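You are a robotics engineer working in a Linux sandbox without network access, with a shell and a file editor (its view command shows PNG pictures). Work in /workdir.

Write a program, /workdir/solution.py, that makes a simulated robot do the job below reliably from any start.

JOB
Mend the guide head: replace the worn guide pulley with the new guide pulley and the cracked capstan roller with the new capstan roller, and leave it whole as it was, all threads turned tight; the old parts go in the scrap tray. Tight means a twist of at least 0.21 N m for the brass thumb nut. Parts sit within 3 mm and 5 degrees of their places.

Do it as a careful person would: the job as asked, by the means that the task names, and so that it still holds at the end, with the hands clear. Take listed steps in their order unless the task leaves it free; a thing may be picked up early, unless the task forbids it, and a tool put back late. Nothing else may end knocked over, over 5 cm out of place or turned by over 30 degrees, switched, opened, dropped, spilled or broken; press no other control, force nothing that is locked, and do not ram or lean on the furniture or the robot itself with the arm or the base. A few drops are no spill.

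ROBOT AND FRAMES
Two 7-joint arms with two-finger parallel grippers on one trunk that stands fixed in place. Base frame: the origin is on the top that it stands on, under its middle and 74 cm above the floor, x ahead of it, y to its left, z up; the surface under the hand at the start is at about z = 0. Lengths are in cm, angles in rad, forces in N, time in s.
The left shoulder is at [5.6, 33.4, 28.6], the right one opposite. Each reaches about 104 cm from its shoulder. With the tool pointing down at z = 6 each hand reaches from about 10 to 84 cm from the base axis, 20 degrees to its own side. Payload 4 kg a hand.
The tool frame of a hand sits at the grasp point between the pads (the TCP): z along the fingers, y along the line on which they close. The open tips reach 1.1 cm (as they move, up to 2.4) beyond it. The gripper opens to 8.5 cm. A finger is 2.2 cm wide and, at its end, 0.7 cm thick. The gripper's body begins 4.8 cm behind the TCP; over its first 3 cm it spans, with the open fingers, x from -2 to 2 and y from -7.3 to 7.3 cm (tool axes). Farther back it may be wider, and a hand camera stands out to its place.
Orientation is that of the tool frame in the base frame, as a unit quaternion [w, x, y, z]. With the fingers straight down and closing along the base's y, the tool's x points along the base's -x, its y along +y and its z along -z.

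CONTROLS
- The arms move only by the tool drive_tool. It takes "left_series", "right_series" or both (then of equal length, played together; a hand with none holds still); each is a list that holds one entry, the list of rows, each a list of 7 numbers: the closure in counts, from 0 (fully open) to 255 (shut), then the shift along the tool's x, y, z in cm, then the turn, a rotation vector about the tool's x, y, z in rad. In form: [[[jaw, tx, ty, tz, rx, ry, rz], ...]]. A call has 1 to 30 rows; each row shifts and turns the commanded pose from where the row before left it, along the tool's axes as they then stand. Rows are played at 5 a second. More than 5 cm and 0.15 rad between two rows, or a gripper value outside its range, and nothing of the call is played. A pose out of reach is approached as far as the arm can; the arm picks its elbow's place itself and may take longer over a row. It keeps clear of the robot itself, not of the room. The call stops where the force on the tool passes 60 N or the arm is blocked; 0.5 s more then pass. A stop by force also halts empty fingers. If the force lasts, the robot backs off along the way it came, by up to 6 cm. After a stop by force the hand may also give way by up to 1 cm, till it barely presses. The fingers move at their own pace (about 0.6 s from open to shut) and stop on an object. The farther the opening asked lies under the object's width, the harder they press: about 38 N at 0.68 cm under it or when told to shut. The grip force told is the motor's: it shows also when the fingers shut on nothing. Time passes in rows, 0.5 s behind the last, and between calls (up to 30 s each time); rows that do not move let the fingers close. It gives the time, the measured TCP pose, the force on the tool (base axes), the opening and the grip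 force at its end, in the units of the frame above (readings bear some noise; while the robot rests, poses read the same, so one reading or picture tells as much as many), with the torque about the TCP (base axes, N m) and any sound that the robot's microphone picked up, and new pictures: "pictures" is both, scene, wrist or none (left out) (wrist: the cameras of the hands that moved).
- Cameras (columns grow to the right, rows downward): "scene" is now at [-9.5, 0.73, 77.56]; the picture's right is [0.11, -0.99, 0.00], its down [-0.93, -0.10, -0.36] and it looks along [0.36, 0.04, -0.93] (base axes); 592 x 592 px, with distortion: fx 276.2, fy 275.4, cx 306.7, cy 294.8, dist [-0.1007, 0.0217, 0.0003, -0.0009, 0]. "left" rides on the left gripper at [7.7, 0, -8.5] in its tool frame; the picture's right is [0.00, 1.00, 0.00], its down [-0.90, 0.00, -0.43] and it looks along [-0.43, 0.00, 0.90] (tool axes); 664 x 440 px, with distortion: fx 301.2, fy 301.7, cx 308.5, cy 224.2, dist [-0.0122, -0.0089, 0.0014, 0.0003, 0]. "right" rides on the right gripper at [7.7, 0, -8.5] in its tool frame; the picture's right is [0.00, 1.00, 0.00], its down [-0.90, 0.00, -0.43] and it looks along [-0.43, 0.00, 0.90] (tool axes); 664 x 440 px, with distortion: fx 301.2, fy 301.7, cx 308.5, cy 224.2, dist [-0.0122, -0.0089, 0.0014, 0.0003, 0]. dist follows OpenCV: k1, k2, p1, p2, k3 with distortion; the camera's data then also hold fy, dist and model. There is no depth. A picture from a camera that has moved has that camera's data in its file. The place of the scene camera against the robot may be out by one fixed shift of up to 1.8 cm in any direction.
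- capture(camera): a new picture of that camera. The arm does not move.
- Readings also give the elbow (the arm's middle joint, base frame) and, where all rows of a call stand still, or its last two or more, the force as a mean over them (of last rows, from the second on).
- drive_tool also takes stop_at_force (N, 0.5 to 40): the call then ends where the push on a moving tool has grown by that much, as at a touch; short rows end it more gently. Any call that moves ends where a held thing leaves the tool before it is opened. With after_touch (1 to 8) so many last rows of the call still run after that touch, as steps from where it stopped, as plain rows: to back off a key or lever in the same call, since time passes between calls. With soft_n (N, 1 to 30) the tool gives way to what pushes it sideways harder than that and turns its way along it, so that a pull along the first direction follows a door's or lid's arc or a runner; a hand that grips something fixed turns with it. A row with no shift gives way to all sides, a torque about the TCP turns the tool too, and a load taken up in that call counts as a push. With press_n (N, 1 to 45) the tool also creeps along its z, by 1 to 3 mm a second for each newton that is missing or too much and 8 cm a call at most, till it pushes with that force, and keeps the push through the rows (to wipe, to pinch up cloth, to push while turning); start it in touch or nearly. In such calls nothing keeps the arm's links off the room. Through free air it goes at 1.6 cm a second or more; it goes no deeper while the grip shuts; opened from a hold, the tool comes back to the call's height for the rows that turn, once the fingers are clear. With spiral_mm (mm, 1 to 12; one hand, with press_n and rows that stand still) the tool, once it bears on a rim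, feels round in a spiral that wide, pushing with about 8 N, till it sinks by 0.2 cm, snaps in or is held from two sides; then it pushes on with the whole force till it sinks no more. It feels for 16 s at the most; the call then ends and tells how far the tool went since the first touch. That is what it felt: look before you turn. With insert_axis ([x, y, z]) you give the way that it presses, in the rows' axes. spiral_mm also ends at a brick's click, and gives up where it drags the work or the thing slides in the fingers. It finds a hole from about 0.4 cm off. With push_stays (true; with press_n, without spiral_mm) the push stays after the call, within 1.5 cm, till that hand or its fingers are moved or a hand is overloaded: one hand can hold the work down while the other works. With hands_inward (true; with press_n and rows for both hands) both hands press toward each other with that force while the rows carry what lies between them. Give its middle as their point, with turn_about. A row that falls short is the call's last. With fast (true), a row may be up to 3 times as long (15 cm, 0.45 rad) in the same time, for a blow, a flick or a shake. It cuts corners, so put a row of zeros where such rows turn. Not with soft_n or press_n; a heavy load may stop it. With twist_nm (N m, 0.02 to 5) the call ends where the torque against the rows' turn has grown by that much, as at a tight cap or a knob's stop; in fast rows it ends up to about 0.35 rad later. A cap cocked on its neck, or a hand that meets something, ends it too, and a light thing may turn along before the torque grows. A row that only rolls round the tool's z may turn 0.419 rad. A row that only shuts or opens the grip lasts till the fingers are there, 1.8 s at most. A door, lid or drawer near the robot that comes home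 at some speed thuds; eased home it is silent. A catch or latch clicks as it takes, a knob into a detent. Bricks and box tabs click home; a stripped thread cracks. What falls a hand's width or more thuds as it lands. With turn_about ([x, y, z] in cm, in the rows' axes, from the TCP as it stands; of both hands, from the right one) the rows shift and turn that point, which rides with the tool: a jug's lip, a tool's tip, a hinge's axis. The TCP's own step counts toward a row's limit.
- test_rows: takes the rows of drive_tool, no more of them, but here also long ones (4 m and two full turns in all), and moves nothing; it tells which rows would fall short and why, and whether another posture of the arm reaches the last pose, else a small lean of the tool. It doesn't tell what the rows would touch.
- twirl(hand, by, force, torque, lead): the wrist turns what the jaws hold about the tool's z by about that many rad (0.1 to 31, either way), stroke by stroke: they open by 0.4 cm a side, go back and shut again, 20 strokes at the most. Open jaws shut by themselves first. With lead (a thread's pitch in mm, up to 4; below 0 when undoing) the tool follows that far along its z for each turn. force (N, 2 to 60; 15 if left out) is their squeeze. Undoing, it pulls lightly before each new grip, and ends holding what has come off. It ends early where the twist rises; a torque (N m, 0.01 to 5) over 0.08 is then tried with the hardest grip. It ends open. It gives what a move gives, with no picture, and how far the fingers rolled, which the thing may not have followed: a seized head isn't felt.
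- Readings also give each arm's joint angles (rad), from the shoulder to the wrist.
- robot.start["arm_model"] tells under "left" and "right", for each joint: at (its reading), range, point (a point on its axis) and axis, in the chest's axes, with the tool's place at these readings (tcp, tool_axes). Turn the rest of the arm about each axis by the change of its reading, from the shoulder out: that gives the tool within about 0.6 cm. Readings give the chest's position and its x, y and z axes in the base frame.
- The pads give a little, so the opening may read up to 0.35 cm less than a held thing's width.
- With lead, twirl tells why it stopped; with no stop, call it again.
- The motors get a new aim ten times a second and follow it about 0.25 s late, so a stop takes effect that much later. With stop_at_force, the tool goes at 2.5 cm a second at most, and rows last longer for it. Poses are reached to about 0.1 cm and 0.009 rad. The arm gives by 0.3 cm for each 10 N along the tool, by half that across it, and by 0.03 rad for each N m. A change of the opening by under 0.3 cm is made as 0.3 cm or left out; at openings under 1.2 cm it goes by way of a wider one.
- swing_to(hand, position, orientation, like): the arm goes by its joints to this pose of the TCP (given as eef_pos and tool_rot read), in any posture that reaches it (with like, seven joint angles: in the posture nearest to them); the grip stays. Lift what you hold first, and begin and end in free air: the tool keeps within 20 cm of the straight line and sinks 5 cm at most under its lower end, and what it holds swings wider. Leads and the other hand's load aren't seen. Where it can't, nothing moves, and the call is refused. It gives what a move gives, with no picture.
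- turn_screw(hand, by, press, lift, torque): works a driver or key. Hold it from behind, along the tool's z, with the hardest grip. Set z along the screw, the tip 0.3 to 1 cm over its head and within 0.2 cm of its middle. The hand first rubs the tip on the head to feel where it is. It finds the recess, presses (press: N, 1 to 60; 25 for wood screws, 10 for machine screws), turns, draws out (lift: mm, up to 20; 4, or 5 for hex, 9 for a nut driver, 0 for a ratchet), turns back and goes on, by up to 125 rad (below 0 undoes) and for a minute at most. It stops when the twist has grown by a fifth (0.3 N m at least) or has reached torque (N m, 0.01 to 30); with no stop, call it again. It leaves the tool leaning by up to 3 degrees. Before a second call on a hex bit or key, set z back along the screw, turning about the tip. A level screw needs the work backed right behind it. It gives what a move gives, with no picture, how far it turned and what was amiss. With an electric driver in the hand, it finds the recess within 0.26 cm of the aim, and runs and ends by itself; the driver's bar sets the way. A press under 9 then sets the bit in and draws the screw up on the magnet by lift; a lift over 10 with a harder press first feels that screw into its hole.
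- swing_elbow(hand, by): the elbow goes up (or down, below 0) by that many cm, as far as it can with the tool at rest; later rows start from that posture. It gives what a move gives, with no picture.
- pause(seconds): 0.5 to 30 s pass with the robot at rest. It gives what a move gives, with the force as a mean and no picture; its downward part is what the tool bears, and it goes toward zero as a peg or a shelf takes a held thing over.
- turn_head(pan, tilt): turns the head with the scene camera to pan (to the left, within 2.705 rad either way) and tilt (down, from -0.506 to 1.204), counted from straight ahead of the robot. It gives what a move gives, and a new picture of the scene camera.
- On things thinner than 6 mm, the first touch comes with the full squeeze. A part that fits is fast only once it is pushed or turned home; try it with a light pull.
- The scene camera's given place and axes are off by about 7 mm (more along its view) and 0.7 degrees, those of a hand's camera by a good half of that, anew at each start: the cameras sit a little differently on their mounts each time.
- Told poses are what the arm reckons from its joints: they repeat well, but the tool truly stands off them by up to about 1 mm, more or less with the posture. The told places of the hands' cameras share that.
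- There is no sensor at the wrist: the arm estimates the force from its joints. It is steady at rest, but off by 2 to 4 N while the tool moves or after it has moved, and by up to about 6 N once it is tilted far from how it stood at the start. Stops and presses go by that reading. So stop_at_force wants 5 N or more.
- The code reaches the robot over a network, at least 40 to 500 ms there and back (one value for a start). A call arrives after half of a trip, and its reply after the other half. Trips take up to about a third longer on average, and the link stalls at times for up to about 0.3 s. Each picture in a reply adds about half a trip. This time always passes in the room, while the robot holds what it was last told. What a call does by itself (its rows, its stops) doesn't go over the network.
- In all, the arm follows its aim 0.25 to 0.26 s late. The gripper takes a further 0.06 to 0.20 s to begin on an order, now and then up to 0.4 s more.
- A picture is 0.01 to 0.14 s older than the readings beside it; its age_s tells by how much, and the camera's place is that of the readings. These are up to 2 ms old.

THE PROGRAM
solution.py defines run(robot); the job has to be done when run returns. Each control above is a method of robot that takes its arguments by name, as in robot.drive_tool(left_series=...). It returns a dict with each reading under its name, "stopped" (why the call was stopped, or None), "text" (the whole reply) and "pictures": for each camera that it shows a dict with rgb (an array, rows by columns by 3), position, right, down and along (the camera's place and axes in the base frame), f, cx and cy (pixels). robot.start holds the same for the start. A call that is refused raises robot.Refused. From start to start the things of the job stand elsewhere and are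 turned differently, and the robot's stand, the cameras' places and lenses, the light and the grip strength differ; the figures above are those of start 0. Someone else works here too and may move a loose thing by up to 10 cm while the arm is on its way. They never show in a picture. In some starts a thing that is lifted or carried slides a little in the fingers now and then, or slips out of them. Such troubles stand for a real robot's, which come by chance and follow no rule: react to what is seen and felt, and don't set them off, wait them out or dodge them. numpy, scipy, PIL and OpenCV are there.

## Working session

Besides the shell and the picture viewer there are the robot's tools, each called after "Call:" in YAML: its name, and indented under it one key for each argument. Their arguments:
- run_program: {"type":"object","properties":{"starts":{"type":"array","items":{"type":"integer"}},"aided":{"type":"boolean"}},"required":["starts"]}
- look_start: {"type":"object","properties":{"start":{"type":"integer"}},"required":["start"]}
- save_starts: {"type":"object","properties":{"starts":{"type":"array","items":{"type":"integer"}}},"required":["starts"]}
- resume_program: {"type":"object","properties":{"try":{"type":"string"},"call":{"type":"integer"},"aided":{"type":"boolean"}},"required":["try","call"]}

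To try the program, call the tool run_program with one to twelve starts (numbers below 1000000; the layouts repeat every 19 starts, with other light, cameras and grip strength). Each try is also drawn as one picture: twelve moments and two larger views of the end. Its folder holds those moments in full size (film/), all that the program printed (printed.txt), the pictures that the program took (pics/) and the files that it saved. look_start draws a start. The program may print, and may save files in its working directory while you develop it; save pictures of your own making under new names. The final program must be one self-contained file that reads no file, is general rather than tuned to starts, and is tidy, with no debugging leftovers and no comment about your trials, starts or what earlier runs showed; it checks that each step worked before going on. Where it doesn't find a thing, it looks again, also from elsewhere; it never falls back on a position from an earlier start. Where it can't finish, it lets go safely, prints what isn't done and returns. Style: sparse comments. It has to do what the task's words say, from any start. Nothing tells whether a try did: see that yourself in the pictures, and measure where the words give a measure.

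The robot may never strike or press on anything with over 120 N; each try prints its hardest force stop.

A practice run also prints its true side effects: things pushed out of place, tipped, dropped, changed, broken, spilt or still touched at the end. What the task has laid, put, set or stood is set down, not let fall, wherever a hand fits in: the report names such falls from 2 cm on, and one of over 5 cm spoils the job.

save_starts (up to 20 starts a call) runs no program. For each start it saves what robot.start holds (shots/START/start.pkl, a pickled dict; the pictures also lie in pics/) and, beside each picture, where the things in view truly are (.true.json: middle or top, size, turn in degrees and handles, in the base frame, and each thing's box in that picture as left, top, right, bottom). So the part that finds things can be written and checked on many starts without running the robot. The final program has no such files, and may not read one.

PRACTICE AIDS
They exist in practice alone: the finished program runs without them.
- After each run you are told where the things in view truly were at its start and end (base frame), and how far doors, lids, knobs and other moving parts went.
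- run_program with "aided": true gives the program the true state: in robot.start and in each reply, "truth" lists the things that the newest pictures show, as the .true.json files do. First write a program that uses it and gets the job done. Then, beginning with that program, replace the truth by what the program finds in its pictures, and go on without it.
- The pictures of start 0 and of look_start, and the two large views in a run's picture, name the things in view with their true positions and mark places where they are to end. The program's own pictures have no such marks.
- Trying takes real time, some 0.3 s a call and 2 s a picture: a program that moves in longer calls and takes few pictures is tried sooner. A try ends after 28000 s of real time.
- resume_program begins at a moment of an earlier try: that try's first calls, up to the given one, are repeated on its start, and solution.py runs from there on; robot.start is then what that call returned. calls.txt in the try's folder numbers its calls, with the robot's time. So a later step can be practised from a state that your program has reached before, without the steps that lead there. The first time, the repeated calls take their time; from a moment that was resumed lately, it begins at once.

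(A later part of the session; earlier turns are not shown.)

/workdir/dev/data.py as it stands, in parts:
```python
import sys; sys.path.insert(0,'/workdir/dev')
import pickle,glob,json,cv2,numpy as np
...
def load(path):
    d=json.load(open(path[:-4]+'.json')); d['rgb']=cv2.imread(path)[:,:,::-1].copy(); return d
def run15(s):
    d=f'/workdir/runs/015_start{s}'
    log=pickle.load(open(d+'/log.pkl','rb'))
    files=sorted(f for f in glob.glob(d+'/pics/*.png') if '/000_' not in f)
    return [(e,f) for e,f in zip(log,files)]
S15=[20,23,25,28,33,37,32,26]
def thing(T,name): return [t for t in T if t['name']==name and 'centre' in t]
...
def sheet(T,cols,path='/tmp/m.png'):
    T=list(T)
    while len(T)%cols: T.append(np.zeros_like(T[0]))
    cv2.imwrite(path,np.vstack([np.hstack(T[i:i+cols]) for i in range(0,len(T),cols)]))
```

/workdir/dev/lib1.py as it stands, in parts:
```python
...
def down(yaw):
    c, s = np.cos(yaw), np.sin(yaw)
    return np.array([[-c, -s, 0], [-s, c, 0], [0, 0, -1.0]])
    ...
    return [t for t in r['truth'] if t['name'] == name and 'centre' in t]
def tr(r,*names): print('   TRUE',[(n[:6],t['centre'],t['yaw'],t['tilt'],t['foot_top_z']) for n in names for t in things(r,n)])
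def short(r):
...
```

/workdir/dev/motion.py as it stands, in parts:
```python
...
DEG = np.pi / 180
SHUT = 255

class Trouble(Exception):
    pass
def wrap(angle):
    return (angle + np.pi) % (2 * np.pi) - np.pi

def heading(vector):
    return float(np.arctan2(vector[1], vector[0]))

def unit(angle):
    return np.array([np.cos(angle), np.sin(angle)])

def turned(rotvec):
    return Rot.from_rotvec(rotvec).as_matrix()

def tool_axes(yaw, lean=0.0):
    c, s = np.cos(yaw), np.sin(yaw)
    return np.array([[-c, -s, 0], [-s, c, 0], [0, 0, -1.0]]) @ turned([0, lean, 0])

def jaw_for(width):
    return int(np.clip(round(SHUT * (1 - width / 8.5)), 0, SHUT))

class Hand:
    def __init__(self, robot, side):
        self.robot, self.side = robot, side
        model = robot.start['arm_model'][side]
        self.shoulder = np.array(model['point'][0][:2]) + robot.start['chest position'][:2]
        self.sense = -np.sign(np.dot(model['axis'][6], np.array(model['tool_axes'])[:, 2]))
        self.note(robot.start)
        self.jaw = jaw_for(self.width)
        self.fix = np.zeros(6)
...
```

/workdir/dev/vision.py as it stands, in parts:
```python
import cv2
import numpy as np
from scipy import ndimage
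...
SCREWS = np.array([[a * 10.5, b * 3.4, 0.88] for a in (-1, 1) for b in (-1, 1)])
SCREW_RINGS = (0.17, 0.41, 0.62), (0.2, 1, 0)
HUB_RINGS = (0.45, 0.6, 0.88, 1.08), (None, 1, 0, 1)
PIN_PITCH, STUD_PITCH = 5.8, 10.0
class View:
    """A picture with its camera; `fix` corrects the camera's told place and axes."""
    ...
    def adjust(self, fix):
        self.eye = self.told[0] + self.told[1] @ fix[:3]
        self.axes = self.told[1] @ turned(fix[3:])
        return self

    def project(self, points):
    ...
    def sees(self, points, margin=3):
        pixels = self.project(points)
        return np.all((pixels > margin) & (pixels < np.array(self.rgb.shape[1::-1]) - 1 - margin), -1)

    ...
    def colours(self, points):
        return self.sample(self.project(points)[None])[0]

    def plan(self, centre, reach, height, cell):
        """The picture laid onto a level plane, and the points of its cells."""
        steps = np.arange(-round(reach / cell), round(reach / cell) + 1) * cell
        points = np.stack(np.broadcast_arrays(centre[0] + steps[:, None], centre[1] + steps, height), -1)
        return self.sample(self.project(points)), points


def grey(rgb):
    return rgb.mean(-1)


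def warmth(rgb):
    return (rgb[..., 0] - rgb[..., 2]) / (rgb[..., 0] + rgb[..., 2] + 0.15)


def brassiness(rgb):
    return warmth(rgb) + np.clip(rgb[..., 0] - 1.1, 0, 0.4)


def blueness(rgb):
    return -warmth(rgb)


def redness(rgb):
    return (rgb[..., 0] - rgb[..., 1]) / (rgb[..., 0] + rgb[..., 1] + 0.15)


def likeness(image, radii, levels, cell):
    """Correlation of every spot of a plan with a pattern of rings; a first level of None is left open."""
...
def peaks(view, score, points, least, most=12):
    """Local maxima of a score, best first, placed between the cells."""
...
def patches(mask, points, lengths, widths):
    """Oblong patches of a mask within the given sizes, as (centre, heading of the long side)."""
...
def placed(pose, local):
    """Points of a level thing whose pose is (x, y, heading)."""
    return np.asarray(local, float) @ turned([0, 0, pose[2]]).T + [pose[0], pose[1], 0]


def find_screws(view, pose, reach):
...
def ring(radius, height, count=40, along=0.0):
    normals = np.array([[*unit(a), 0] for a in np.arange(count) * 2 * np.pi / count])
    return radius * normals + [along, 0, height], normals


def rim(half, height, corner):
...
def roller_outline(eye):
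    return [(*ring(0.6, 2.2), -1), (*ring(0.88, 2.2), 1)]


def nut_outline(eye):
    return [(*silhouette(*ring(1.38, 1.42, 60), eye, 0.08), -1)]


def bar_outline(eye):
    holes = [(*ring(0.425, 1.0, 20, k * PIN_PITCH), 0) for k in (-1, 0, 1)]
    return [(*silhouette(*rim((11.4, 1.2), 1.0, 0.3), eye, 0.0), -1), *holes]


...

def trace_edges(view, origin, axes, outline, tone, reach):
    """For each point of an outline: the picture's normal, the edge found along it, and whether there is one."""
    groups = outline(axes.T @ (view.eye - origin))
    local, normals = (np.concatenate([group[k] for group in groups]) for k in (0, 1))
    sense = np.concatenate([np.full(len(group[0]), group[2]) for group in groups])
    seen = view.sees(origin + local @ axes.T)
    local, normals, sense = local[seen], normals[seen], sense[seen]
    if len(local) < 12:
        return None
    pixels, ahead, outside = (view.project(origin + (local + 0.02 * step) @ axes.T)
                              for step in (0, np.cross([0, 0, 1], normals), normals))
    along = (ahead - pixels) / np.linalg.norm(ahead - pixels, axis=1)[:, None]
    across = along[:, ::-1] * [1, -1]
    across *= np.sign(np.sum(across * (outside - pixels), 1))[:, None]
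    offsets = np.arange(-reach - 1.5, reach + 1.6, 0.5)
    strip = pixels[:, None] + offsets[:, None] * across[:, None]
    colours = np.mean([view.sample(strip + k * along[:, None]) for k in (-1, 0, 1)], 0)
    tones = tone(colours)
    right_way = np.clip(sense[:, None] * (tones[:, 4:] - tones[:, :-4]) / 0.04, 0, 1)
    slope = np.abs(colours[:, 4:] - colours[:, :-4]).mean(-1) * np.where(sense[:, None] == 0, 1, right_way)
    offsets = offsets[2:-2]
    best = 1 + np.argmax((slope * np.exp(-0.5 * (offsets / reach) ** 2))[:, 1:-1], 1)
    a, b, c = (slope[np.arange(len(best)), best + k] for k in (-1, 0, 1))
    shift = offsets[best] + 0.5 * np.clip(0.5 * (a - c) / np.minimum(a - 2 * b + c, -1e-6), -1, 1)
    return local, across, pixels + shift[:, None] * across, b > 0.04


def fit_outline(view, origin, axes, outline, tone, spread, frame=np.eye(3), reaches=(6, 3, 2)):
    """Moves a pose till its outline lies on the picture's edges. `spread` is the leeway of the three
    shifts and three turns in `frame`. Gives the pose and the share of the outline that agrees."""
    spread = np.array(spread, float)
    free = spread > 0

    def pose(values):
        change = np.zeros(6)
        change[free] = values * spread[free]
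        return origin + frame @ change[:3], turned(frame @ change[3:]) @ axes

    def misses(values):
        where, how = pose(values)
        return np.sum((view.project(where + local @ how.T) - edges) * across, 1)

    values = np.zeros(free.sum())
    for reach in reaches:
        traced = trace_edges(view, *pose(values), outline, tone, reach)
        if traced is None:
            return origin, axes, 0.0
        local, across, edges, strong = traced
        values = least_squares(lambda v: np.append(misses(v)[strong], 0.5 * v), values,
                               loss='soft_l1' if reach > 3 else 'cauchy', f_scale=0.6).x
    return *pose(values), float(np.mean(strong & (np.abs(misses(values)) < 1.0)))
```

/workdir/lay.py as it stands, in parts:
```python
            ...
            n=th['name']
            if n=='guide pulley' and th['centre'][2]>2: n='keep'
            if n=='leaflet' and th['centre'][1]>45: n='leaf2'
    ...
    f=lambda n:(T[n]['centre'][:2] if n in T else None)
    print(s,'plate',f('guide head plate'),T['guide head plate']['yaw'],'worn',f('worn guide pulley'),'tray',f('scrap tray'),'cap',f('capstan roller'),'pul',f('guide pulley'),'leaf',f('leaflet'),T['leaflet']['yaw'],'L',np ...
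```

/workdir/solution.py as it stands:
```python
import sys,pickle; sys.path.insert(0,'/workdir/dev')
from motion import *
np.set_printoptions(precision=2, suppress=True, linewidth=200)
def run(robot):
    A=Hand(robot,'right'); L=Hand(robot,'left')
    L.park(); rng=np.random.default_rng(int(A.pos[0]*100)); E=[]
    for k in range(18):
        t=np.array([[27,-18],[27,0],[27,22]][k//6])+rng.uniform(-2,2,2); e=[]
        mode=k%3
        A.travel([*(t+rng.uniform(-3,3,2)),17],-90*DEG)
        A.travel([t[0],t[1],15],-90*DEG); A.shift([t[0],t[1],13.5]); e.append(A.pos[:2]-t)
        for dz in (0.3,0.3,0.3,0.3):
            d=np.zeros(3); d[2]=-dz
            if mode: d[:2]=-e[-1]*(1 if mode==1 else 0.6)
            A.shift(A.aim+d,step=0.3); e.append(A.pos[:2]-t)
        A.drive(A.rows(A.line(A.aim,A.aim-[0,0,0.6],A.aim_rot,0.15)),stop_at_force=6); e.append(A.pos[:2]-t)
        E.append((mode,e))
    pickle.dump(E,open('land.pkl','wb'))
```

```bash
cd /workdir; python3 - <<'E'
s=open('dev/vision.py').read()
s=s.replace("HUB_RINGS = (0.45, 0.6, 0.88, 1.08)","HUB_RINGS = (0.45, 0.62, 0.92, 1.1)")
s=s.replace("ring(0.6, 2.2), -1), (*ring(0.88, 2.2)","ring(0.624, 2.2), -1), (*ring(0.92, 2.2)")
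s=s.replace("ring(1.38, 1.42, 60), eye, 0.08)","ring(1.35, 1.42, 60), eye, 0.35)")
s=s.replace("rim((11.4, 1.2), 1.0, 0.3)","rim((11.4, 1.2), 0.95, 0.3)")
s+='''

def bare_table(image, points, middle, reach):
    """The cells of a plan that show the open table top round a point."""
    smooth = np.log(cv2.GaussianBlur(image, (0, 0), 1.0) + 0.05)
    near = np.linalg.norm(points[..., :2] - middle[:2], axis=-1) < reach
    change = smooth - np.median(smooth[near], axis=0)
    tint = np.ptp(change, axis=-1)
    slope = np.hypot(*np.gradient(grey(smooth)))
    plain = (tint < 0.09) & (np.abs(grey(change) + 0.15) < 0.45) & (slope < 0.06)
    labels, _ = ndimage.label(ndimage.binary_opening(plain, iterations=2))
    table = labels == np.argmax(np.bincount(labels[near & (labels > 0)], minlength=1))
    return ndimage.binary_closing(table, iterations=1) & labels.any()
'''
open('dev/vision.py','w').write(s)
E
cat > /tmp/c.py <<'E'
import sys; sys.path.insert(0,'/workdir/dev')
from data import *
from vision import *
FIX=pickle.load(open('/tmp/fix.pkl','rb')); T=[]; C={}
def feat(c): c=np.log(c+0.05); return [c[0]-c[1],c[1]-c[2],c[0]]
for s in S15:
    fix,pose=FIX[s]; L=run15(s)
    v=View(load(L[0][1]),np.zeros(6))
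    im,pts=v.plan((28,8),50,4.6,0.25)
    bars=patches(blueness(im)>0.2,pts,(14,26),(1.3,4.5)); trays=patches(redness(im)>0.45,pts,(13,21),(9,16))
    print(s,pose,[(b[0]-pose[:2],round(b[1]/DEG,1)) for b in bars],[(b[0]-pose[:2],round(b[1]/DEG,1)) for b in trays])
    im,pts=v.plan((28,8),50,0,0.5); m=bare_table(im,pts,pose,25)
    o=np.clip(im*150,0,255); o[~m]=o[~m]*0.6+np.array([100,0,100]); T.append(cv2.resize(o.astype(np.uint8)[::-1,::-1,::-1],None,fx=1.9,fy=1.9))
    v.eye[:2]-=min(bars,key=lambda b:np.linalg.norm(b[0]-pose[:2]))[0]-pose[:2]
    for e,f in L:
        if e[0]!='scene' and e[1]!='right': continue
        w=v if e[0]=='scene' else View(load(f),fix); tag='S' if e[0]=='scene' else 'W'
        for t in e[-1]:
            if t['name'] in('capstan roller','guide pulley','worn guide pulley','cracked capstan roller','brass thumb nut'):
                c=np.array(t['centre']); c[2]=t['foot_top_z'][1]
                if not w.sees(c,30) or np.linalg.norm(c[:2]-w.eye[:2])>(100 if tag=='S' else 14): continue
                if 'nut' in t['name']: P=c+ring(0.6,0)[0]
                elif c[2]==3.4:
                    if tag=='S' or abs(w.eye[0]-c[0])>2: continue
                    P=c+np.array([[a,b,0] for a in(-1.9,1.9) for b in (-.5,0,.5)])
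                else: P=c+ring(1.7,0)[0]
                C.setdefault((t['name'],tag),[]).append(feat(np.median(w.colours(P),0)))
sheet(T,4)
for k,x in sorted(C.items()): x=np.array(x); print(k,len(x),np.percentile(x,[3,50,97],axis=0).T.round(2).tolist())
E
python3 /tmp/c.py
```

```text
20 [30.482  9.941  1.571] [(array([-0.3  ,  0.781]), 88.9)] [(array([-0.607, 23.434]), 180.0)]
23 [25.464 14.911  1.57 ] [(array([-0.589,  0.339]), 90.0), (array([ 10.911, -55.036]), 180.0)] [(array([-0.964, 23.839]), 180.0)]
25 [ 25.49  -10.074   1.57 ] [(array([-0.275,  0.716]), 90.8)] [(array([-0.865, 24.449]), 180.0)]
28 [30.418  9.943  1.571] [(array([1.121, 0.542]), 89.3)] [(array([ 0.707, 24.307]), 180.0)]
33 [25.565 15.006  1.571] [(array([-43.815,  26.244]), 90.0), (array([-0.065,  1.369]), 90.0), (array([ 11.06 , -55.631]), 180.0)] [(array([-0.315, 24.619]), 180.0)]
37 [20.532  0.082  1.57 ] [(array([-0.907, -0.707]), 90.0)] [(array([-1.157, 22.793]), 180.0)]
32 [25.516 -0.122  1.57 ] [(array([-43.516,  32.872]), 90.0), (array([-0.269,  0.888]), 90.8)] [(array([-0.641, 24.372]), 180.0)]
26 [30.508 -4.902  1.572] [(array([ 2.867, -0.973]), 90.0)] [(array([ 2.367, 22.777]), 0.0)]
('brass thumb nut', 'S') 16 [[0.17, 0.25, 0.31], [0.4, 1.1, 2.49], [-0.12, 0.26, 0.36]]
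('brass thumb nut', 'W') 110 [[0.1, 0.25, 0.38], [0.03, 0.62, 2.72], [-0.55, 0.33, 0.53]]
('capstan roller', 'S') 8 [[0.44, 0.59, 0.67], [0.42, 0.99, 1.95], [0.24, 0.28, 0.35]]
('capstan roller', 'W') 32 [[0.62, 0.82, 0.95], [0.59, 2.07, 2.51], [-0.36, 0.01, 0.39]]
('cracked capstan roller', 'W') 28 [[0.18, 0.23, 0.49], [0.03, 0.09, 0.51], [-0.97, -0.43, -0.2]]
('guide pulley', 'S') 8 [[0.0, 0.01, 0.03], [-0.07, -0.06, -0.03], [0.25, 0.29, 0.35]]
('guide pulley', 'W') 112 [[0.02, 0.05, 0.07], [-0.07, -0.04, 0.01], [-0.03, 0.16, 0.34]]
('worn guide pulley', 'W') 34 [[0.11, 0.16, 0.2], [0.13, 0.21, 0.35], [-0.14, 0.09, 0.16]]
```

View /tmp/m.png

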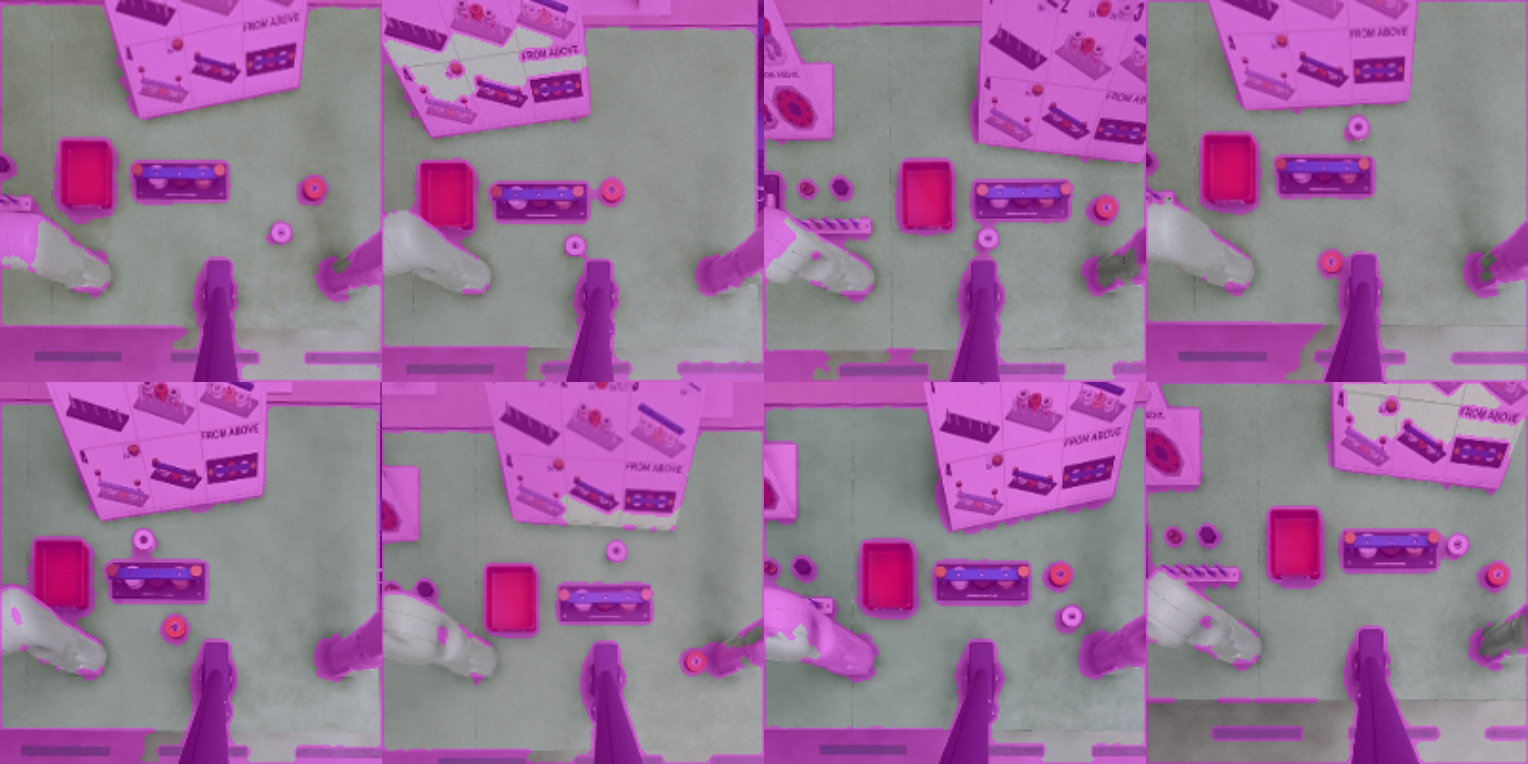

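```bash
cd /workdir; python3 - <<'E'
s=open('dev/vision.py').read()
s=s[:s.index('def bare_table')]
s+='''def bare_table(image, near):
    """The cells of a plan that show the open table top, which fills most of the cells `near`."""
    smooth = np.log(cv2.GaussianBlur(image, (0, 0), 1.0) + 0.05)
    change = smooth - np.median(smooth[near], axis=0)
    slope = np.hypot(*np.gradient(grey(smooth)))
    plain = (np.ptp(change, axis=-1) < 0.07) & (grey(change) > -0.6) & (grey(change) < 0.15) & (slope < 0.05)
    labels, _ = ndimage.label(ndimage.binary_opening(plain, np.ones((3, 3)), iterations=2))
    return (labels > 0) & (labels == np.argmax(np.bincount(labels[near & (labels > 0)], minlength=1)))


def colour_name(colours):
    red, green, blue = np.log(np.median(colours, axis=0) + 0.05)
    if red - blue < 0.14:
        return 'white' if red > -0.5 and red - blue > -0.25 else 'other'
    if red - green > 0.4 and red > -0.55:
        return 'orange'
    return 'yellow' if green - blue > 0.8 * (red - green) and red > -0.9 else 'brown'


def seek_plate(view, guess, reach):
    """The plate's pose from the pattern of its corner screws, or None."""
    image, points = view.plan(guess, reach + 12, SCREWS[0, 2], 0.06)
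    spots = np.array([point for point, _ in peaks(view, likeness(grey(image), *SCREW_RINGS, 0.06), points, 0.65, 30)])
    poses = []
    for a, b in itertools.permutations(spots, 2):
        turn = heading(b - a)
        if abs(np.linalg.norm(b - a) - 2 * SCREWS[-1, 0]) < 1.0 and np.cos(turn - guess[2]) > 0:
            for across in SCREWS[:2, 1]:
                pose = np.append((a + b)[:2] / 2 + across * unit(turn + np.pi / 2), guess[2] + wrap(turn - guess[2]))
                misses = np.linalg.norm(placed(pose, SCREWS)[:, None] - spots, axis=2).min(1)
                poses.append((np.minimum(misses, 0.7).sum(), np.sum(misses < 0.5), pose))
    _, count, pose = min(poses, key=lambda entry: entry[0], default=(0, 0, None))
    return pose if count >= 3 else None


def fit_plate(sightings, pose, fix, calibrate=False):
    """The plate's pose, and if asked the camera's correction too, from sightings of its screws."""
    def misses(values):
        screws = placed(values[:3], SCREWS)
        return np.concatenate([view.adjust(values[3:] if calibrate else fix).project(screws[index]) - pixel
                               for view, index, pixel in sightings])

    start = np.append(pose, fix) if calibrate else pose
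    leeway = np.array([3, 3, 0.1, 0.5, 0.5, 0.5, 0.008, 0.008, 0.008])[:len(start)]
    values = start
    for loss in ('soft_l1', 'cauchy'):
        values = least_squares(lambda v: np.append(misses(v), 0.3 * (v - start) / leeway), values,
                               loss=loss, f_scale=0.5, x_scale=leeway).x
    return values[:3], values[3:] if calibrate else fix, float(np.percentile(np.abs(misses(values)), 75))


def sight(view, shape, centre, reach, floor):
    """Rough poses of things of this shape that lie flat on a floor, as (origin, axes, colour)."""
    top = floor + shape.height
    if shape is BAR:
        image, points = view.plan(centre, reach + 12, top, 0.15)
        return [(np.append(xy, floor), turned([0, 0, turn]), 'blue')
                for xy, turn in patches(blueness(image) > 0.2, points, (19, 26), (1.6, 4.5))]
    if shape is NUT:
        image, points = view.plan(centre, reach + 2, top - 0.3, 0.1)
        score = likeness(np.minimum(brassiness(image), 0.4), (1.4, 2.0), (1, 0), 0.1)
    else:
        image, points = view.plan(centre, reach + 1, top, 0.07)
        score = likeness(grey(image), *HUB_RINGS, 0.07)
    body = ring(0.6 if shape is NUT else 1.7, 0)[0]
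    return [(np.append(point[:2], floor), np.eye(3), colour_name(view.colours(point + body)))
            for point, _ in peaks(view, score, points, 0.55)]
'''
s=s.replace("import cv2\n","import itertools\nfrom collections import namedtuple\n\nimport cv2\n")
s=s.replace('''def trace_edges(''','''# A footprint is a box of half sides `half`, rounded by `radius`; `grip` is the TCP's height over the foot.
Shape = namedtuple('Shape', 'half radius height width grip outline tone')
NUT = Shape((0, 0), 1.4, 1.5, 2.7, 2.6, nut_outline, brassiness)
PULLEY = Shape((0, 0), 2.4, 2.2, 4.72, 2.4, roller_outline, grey)
CAPSTAN = Shape((0, 0), 2.6, 2.2, 5.12, 2.4, roller_outline, grey)
BAR = Shape((10.2, 0), 1.2, 1.0, 2.4, 2.55, bar_outline, blueness)
TRAY = Shape((7.0, 5.0), 1.0, 3.5, None, None, tray_outline, redness)


def trace_edges(''')
s=s.replace("def fit_outline(view, origin, axes, outline, tone, spread,","def fit_outline(view, origin, axes, shape, spread,").replace("*pose(values), outline, tone, reach)","*pose(values), shape.outline, shape.tone, reach)")
open('dev/vision.py','w').write(s)

s=open('dev/motion.py').read()
s=s[:s.index('class Hand:')]
s+='''def up(height):
    return np.array([0, 0, height], float)


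def tip_reach(width):
    return float(np.interp(width, [0, 2.8, 5.2, 6.6, 8.5], [2.4, 2.37, 2.04, 1.7, 1.08]))


class Hand:
    """One arm. `aim` is the pose it was last sent to, `pos` and `rot` are what it reads."""

    def __init__(self, robot, side):
        self.robot, self.side = robot, side
        model = robot.start['arm_model'][side]
        self.shoulder = np.add(model['point'][0][:2], robot.start['chest position'][:2])
        self.sense = -np.sign(np.dot(model['axis'][6], model['tool_axes'][2]))
        self.fix = np.zeros(6)
        self.held = self.hold = None
        self.note(robot.start)
        self.jaw = jaw_for(self.width)
        self.trim(1.0)

    def note(self, reply):
        self.reply = reply
        self.pos = np.array(reply[self.side + '_eef_pos'], float)
        self.rot = Rot.from_quat(np.roll(reply[self.side + '_tool_rot'], -1)).as_matrix()
        self.width = reply[self.side + '_width']
        self.force = np.array(reply[self.side + '_force'])
        self.moment = np.array(reply[self.side + '_moment'])
        self.wrist = reply[self.side + '_joint angles'][6]

    def trim(self, share=0.6):
        """Counts a share of the arm's lag as part of its aim, so that the next move takes it out."""
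        if share == 1.0:
            self.aim, self.aim_rot = self.pos.copy(), self.rot.copy()
        else:
            self.aim = self.aim + share * (self.pos - self.aim)
            self.aim_rot = turned(share * turn_of(self.rot @ self.aim_rot.T)) @ self.aim_rot

    def attitude(self):
        yaw = heading(self.aim_rot[:2, 1]) - np.pi / 2
        fingers = tool_axes(yaw).T @ self.aim_rot[:, 2]
        return yaw, float(np.arctan2(fingers[0], fingers[2]))

    def radius(self, point):
        return np.linalg.norm(np.asarray(point)[..., :2] - self.shoulder, axis=-1)

    def wrist_for(self, point, yaw):
        return wrap(np.pi + self.sense * (yaw - heading(point[:2] - self.shoulder)))

    def yaw_for(self, point, wrist):
        return heading(point[:2] - self.shoulder) + self.sense * (wrist - np.pi)

    def rows(self, poses):
        rows, pos, rot = [], self.aim, self.aim_rot
        for next_pos, next_rot in poses:
            rows.append([self.jaw, *(rot.T @ (next_pos - pos)), *turn_of(rot.T @ next_rot)])
            pos, rot = next_pos, next_rot
        return rows

    def still(self, count=1):
        return [[self.jaw, 0, 0, 0, 0, 0, 0]] * count

    def series(self, rows):
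        return {self.side + '_series': [[[float(value) for value in row] for row in rows]]}

    def drive(self, rows, **options):
        """Plays rows; gives the reason if they were stopped."""
        for first in range(0, len(rows), 30):
            batch = rows[first:first + 30]
            self.note(self.robot.drive_tool(**self.series(batch), **options))
            if self.reply['stopped'] or 'press_n' in options:
                self.trim(1.0)
            else:
                for row in batch:
                    self.aim = self.aim + self.aim_rot @ row[1:4]
                    self.aim_rot = self.aim_rot @ turned(row[4:])
            if self.held and self.width < self.held.shape.width - 0.9:
                raise Trouble('it slipped out of the fingers')
            if self.reply['stopped']:
                return self.reply['stopped']
        return None

    def line(self, target, rot=None, step=3.0, start=None):
        pos, first = start or (self.aim, self.aim_rot)
        turn = np.zeros(3) if rot is None else turn_of(rot @ first.T)
        count = int(np.ceil(max(np.linalg.norm(target - pos) / step, np.linalg.norm(turn) / 0.13, 1)))
        return [(pos + (target - pos) * k, turned(turn * k) @ first) for k in np.arange(1, count + 1) / count]

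    def route(self, target, yaw, lean=0.0, height=CARRY):
        """Up, across at a safe height without passing close to the shoulder or the wrist's stop, and down."""
        height = max(self.aim[2], target[2], height)
        first, last = np.append(self.aim[:2], height), np.append(target[:2], height)
        poses = self.line(first) if height > self.aim[2] + 0.3 else []
        start_yaw, start_lean = self.attitude()
        rough = heading(last[:2] - self.shoulder) - heading(first[:2] - self.shoulder) \\
            + self.sense * (self.wrist_for(last, yaw) - self.wrist)
        swing = rough + wrap(yaw - start_yaw - rough)
        nearest = min(self.radius(first), self.radius(last), 30)
        count = int(np.ceil(max(np.linalg.norm(last - first) / 3.3, np.hypot(swing, lean - start_lean) / 0.13, 1)))
        for k in np.arange(1, count + 1) / count:
            point = first + k * (last - first)
            point[:2] = self.shoulder + (point[:2] - self.shoulder) * max(1, nearest / self.radius(point))
            poses.append((point, tool_axes(start_yaw + k * swing, start_lean + k * (lean - start_lean))))
        return poses + (self.line(target, start=poses[-1]) if height > target[2] + 0.01 else [])

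    def reaches(self, poses):
        stride = int(np.ceil(len(poses) / 30))
        rows = self.rows(poses[::-1][::stride][::-1])
        return 'short' not in self.robot.test_rows(**self.series(rows))['text']

    def follow(self, poses):
        stopped = self.drive(self.rows(poses))
        if stopped:
            raise Trouble(f'the arm was stopped: {stopped}')
        if np.linalg.norm(self.pos - self.aim) > 0.7 or np.linalg.norm(turn_of(self.rot.T @ self.aim_rot)) > 3 * DEG:
            self.trim(1.0)
            raise Trouble('the arm fell short')

    def travel(self, target, yaw, lean=0.0, height=CARRY):
        self.trim()
        self.follow(self.route(np.array(target, float), yaw, lean, height))

    def shift(self, target, rot=None):
        self.trim()
        self.follow(self.line(target, rot))

    def feel(self, target, step=0.17, force=6):
        """Creeps to a point; tells whether something stopped the hand on the way."""
        return bool(self.drive(self.rows(self.line(target, step=step)), stop_at_force=force))

    def rise(self, height=CARRY):
        if self.aim[2] < height - 0.3:
            self.follow(self.line(np.append(self.aim[:2], height), step=2.0))

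    def roll(self, angle, lift=0.0, pivot=None, per_row=0.4):
        """Rows that turn the hand about an upright axis, anticlockwise as seen from above."""
        pivot = self.aim if pivot is None else pivot
        upright = abs(self.aim_rot[2, 2]) > np.cos(0.5 * DEG)
        count = int(np.ceil(abs(angle) / per_row))
        poses = []
        for k in np.arange(1, count + 1) / count:
            rot = self.aim_rot @ turned([0, 0, -angle * k])
            poses.append((pivot + turned(up(angle * k)) @ (self.aim - pivot) + up(lift * k), rot))
        return self.rows(poses)

    def set_jaws(self, jaw):
        self.jaw = jaw
        self.drive(self.still())

    def look(self):
        return View(self.robot.capture(camera=self.side)['pictures'][self.side], self.fix)

    def park(self):
        spot = np.append(self.shoulder + 36 * unit(np.sign(self.shoulder[1]) * 50 * DEG), PARK)
        if not 25 < self.radius(self.aim) < 62:
            between = self.shoulder + (self.aim[:2] - self.shoulder) / self.radius(self.aim) * 30 \\
                * (1 if self.radius(self.aim) < 30 else 2)
            self.travel(np.append(between, max(self.aim[2], LOOK)), self.attitude()[0])
        self.travel(spot, self.yaw_for(spot, np.clip(self.wrist, -1.5, 1.5)))
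'''
s=s.replace("SHUT = 255\n","SHUT = 255\nCARRY, LOOK, PARK = 11.0, 20.0, 38.0\n")
s=s.replace("def tool_axes(","def turn_of(matrix):\n    return Rot.from_matrix(matrix).as_rotvec()\n\ndef tool_axes(")
s=s.replace("        upright = abs(self.aim_rot[2, 2]) > np.cos(0.5 * DEG)\n","")
i=s.index('class Hand:')
open('dev/motion.py','w').write(s[:i].rstrip()+'\n')
open('dev/hand.py','w').write('from vision import *\n\n\n'+s[i:])
E
cat > dev/job.py <<'E'
from hand import *

ROLLER_SEAT, BAR_SEAT, NUT_SEAT = 1.2, 3.6, 4.6
PIN_TOP, STUD_TOP, THREAD_TOP = 4.3, 5.3, 5.2
PLATE_TOP, TRAY_FLOOR = 0.8, 0.4
LEAD = 0.1 / (2 * np.pi)
STROKE = 265 * DEG
TIGHT = 0.3


class Part:
    """`seat` is its place in the plate's frame, `pos` and `axes` where it lies while it is loose."""

    def __init__(self, name, shape, colour, seat, mounted):
        self.name, self.shape, self.colour, self.mounted = name, shape, colour, mounted
        self.seat = np.array(seat, float)
        self.pos, self.axes = None, np.eye(3)


def box_gap(points, origin, turn, half, radius):
    """Level distance of points from a rounded box, below zero inside."""
    beyond = np.abs((points[..., :2] - origin[:2]) @ turned(up(turn))[:2, :2]) - half
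    return np.linalg.norm(np.maximum(beyond, 0), axis=-1) + np.minimum(beyond.max(-1), 0) - radius


def hand_balls(opening):
    """The gripper as balls in the tool frame: x, y, z, radius."""
    tip, side = tip_reach(opening), opening / 2
    finger = [(0.6, side + 0.4, tip - 0.5, 0.6), (-0.6, side + 0.4, tip - 0.5, 0.6), (0, side + 0.9, tip - 2.5, 1.2),
              (0, side + 1.6, tip - 5, 1.5), (0, side / 2 + 3.4, -6, 2.0)]
    body = [(0, 0, -10, 4.5), (7.7, 0, -9.5, 3.5), (0, 0, -18, 5.0)]
    return np.array([(x, sign * y, z, r) for x, y, z, r in finger for sign in (-1, 1)] + body)


def grasp_point(shape, origin, rot):
    """Where the TCP goes to take a part, with the lowest corner of the fingers just over its foot."""
    fingers = rot[:, 2]
    height = shape.grip * -fingers[2] + 1.1 * np.linalg.norm(fingers[:2])
    return origin + up(shape.height / 2) + fingers * (height - shape.height / 2) / fingers[2]


def tilt_of(axes):
    return float(np.arccos(min(1.0, abs(axes[2, 2]))))


class Job:
    def __init__(self, robot):
        self.robot = robot
        self.hands = [Hand(robot, 'right'), Hand(robot, 'left')]
        self.hand = self.worker = self.hands[0]
        self.plate = self.tray = self.table = None
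        self.scene_fix = np.zeros(6)
        self.clutter = []
        self.nuts = [Part('brass thumb nut', NUT, 'yellow', (end * STUD_PITCH, 0, NUT_SEAT), True) for end in (1, -1)]
        self.bar = Part('bridge bar', BAR, 'blue', (0, 0, BAR_SEAT), True)
        self.worn = Part('worn guide pulley', PULLEY, 'yellow', (PIN_PITCH, 0, ROLLER_SEAT), True)
        self.sound = Part('sound guide pulley', PULLEY, 'white', (-PIN_PITCH, 0, ROLLER_SEAT), True)
        self.cracked = Part('cracked capstan roller', CAPSTAN, 'brown', (0, 0, ROLLER_SEAT), True)
        self.pulley = Part('new guide pulley', PULLEY, 'white', self.worn.seat, False)
        self.capstan = Part('new capstan roller', CAPSTAN, 'orange', self.cracked.seat, False)
        self.parts = [*self.nuts, self.bar, self.worn, self.sound, self.cracked, self.pulley, self.capstan]

    # ---- Where things are

    def seat_of(self, part):
        return placed(self.plate, part.seat)

    def place_of(self, part):
        return self.seat_of(part) if part.mounted else part.pos

    def loose_parts(self, but=None):
        return [part for part in self.parts
                if part.pos is not None and not part.mounted and part not in (but, self.hand.held)]

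    def tray_gap(self, points):
        return box_gap(points, self.tray, self.tray[2], TRAY.half, TRAY.radius)

    def plate_gap(self, points):
        return box_gap(points, self.plate, self.plate[2], (11.8, 4.5), 0)

    def floor_at(self, point):
        return TRAY_FLOOR if self.tray_gap(point) < 0 else PLATE_TOP if self.plate_gap(point) < 0 else 0.0

    def clearance(self, points, radii, but=None):
        """The least gap between sets of balls and all that stands on the table."""
        gaps = [(self.plate_gap(points), PLATE_TOP), (np.abs(self.tray_gap(points)) - 0.2, TRAY.height)]
        gaps += [(np.linalg.norm(points[..., :2] - spot, axis=-1) - 2.6, 2.2) for spot in self.clutter]
        for along, radius, top in ((STUD_PITCH, 0.8, STUD_TOP), (-STUD_PITCH, 0.8, STUD_TOP)):
            gaps.append((box_gap(points, placed(self.plate, (along, 0, 0)), 0, (0, 0), radius), top))
        for part in self.parts:
            if part is not but and (part.mounted or part in self.loose_parts()):
                origin = self.place_of(part)
                turn = self.plate[2] if part.mounted else heading(part.axes[:, 0])
                gaps.append((box_gap(points, origin, turn, part.shape.half, part.shape.radius),
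                             origin[2] + part.shape.height))
        least = np.min([np.where(points[..., 2] > top, np.hypot(np.maximum(gap, 0), points[..., 2] - top), gap)
                        for gap, top in gaps], axis=0)
        corner, cell, free = self.table
        cells = np.clip(np.round((points[..., :2] - corner) / cell).astype(int), 0, len(free) - 1)
        return np.min(np.minimum(least, free[cells[..., 0], cells[..., 1]]) - radii, axis=-1)

    # ---- Looking

    def use(self, hand):
        if hand is not self.hand:
            self.hand.park()
            self.hand = hand
        return hand

    def overview(self, pan=0.0, tilt=1.2):
        return View(self.robot.turn_head(pan=pan, tilt=tilt)['pictures']['scene'], self.scene_fix)

    def look_over(self, point, height=LOOK, wrist=None):
        """A hand camera's picture of a point, from as nearly above it as the arm reaches."""
        hand = self.hand
        radius = hand.radius(point)
        spot = np.append(hand.shoulder + (point[:2] - hand.shoulder) * np.clip(radius, 26, 66) / radius, height)
        if wrist is None:
            wrist = np.clip(hand.wrist_for(spot, hand.attitude()[0]), -2.2, 2.2) if 22 < radius < 66 else 0.0
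        lean = 0.0 if radius < 66 else 20 * DEG * np.sign(np.cos(wrist))
        if not hand.held:
            hand.jaw = 0
        hand.travel(spot, hand.yaw_for(spot, wrist), lean)
        return hand.look()

    def survey(self):
        """Finds the guide head, the tray and the new parts, and calibrates the working hand's camera."""
        for hand in self.hands[::-1]:
            hand.park()
        for pan, tilt in ((0.0, 1.2), (0.5, 1.1), (-0.5, 1.1), (0.0, 0.9)):
            scene = self.overview(pan, tilt)
            image, points = scene.plan((30, 0), 45, NUT_SEAT, 0.25)
            bars = patches(blueness(image) > 0.2, points, (14, 26), (1.3, 4.5))
            for xy, turn in sorted(bars, key=lambda bar: np.linalg.norm(bar[0] - (25, 0)))[:2]:
                if self.confirm_plate(np.append(xy, turn)):
                    self.scene_fix = np.append(scene.told[1].T @ np.append(self.plate[:2] - xy, 0), np.zeros(3))
                    self.calibrate()
                    return self.map_table(scene.adjust(self.scene_fix))
        raise Trouble('the guide head was not found')

    def confirm_plate(self, guess):
        studs = placed(guess, [nut.seat for nut in self.nuts])
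        self.worker = min(self.hands, key=lambda hand: np.sum(np.maximum(np.abs(hand.radius(studs) - 45) - 24, 0)))
        hand = self.use(self.worker)
        if abs(hand.wrist_for(guess, guess[2])) > np.pi / 2:
            guess[2] += np.pi
        for wrist in (hand.wrist_for(guess, guess[2]), 0.0, 2.0):
            self.plate = seek_plate(self.look_over(guess, 22, wrist), guess, 6)
            if self.plate is not None:
                return True
        hand.park()
        return False

    def end_view(self, end):
        """The two screws of one end of the plate, seen with the hand as it is turned for its work there."""
        self.hand.travel(placed(self.plate, (end * SCREWS[-1, 0] + 2.0, 0, CARRY)), self.plate[2])
        view = self.hand.look()
        return view, find_screws(view, self.plate, 1.2)

    def calibrate(self):
        hand, sightings, views = self.worker, [], []
        sweep = -np.sign(hand.wrist_for(self.plate, self.plate[2]))
        for wrist, height in ((-2.2, 14), (-2.2, 22), (0.0, 21), (1.1, 16), (2.2, 22)):
            views.append(self.look_over(self.plate, height, sweep * wrist))
            sightings += find_screws(views[-1], self.plate, 1.5)
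        for end in (1, -1):
            view, screws = self.end_view(end)
            views.append(view)
            sightings += screws
        if len(sightings) < 12:
            raise Trouble('too few of the plate\'s screws were seen')
        self.plate, hand.fix, miss = fit_plate(sightings, self.plate, hand.fix, calibrate=True)
        if miss > 0.7:
            raise Trouble('the hand camera could not be calibrated')
        flanks = np.array([(x, y, 2.2) for x in (-0.6, 0, 0.6) for y in (-1.9, 1.9)])
        warmer = 0.0
        for view in views:
            ends = [placed(self.plate, part.seat + flanks) for part in (self.worn, self.sound)]
            if view.adjust(hand.fix).sees(np.vstack(ends)).all():
                warmer += np.median(warmth(view.colours(ends[0]))) - np.median(warmth(view.colours(ends[1])))
        if warmer < 0:
            self.worn.seat, self.sound.seat = self.sound.seat, self.worn.seat
        self.pulley.seat = self.worn.seat

    def map_table(self, scene):
        """Places the tray and the new parts, and keeps all else that isn't bare table as fixed obstacles."""
        self.tray = self.seek_tray(scene, self.plate, 45)
        for offset in ((0, 22), (0, -22), (-15, 0), (12, 0)):
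            if self.tray is None:
                self.tray = self.seek_tray(self.look_over(self.plate[:2] + offset, 28), self.plate, 40)
        if self.tray is None:
            raise Trouble('the scrap tray was not found')
        cell = 0.5
        image, points = scene.plan(self.plate, 55, 0, cell)
        free = bare_table(image, np.linalg.norm(points[..., :2] - self.plate[:2], axis=-1) < 25)
        for part in (self.pulley, self.capstan):
            part.pos = next(iter(self.hints(scene, part)), None)
        for height in (0, 3, 6):
            lifted = points + (scene.eye - points) * height / scene.eye[2]
            free |= self.plate_gap(lifted) < (2.5 if height == 0 else 0)
            if height < 6:
                free |= self.tray_gap(lifted) < 2.5
                for part in self.loose_parts():
                    free |= box_gap(lifted, part.pos, 0, (0, 0), part.shape.radius) < 2.5
        specks = ndimage.binary_opening(~free, np.ones((3, 3)))
        self.table = points[0, 0, :2], cell, ndimage.distance_transform_edt(~specks) * cell

    def seek_tray(self, view, centre, reach):
        image, points = view.plan(centre, reach, 2.5, 0.25)
        found = patches(redness(image) > 0.45, points, (13, 22), (9, 17))
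        if not found:
            return None
        xy, turn = min(found, key=lambda patch: np.linalg.norm(patch[0] - centre[:2]))
        origin, axes, _ = fit_outline(view, np.append(xy, 0), turned(up(turn)), TRAY, (1, 1, 0, 0, 0, 0.1))
        return np.append(origin[:2], heading(axes[:, 0]))

    def hints(self, scene, part):
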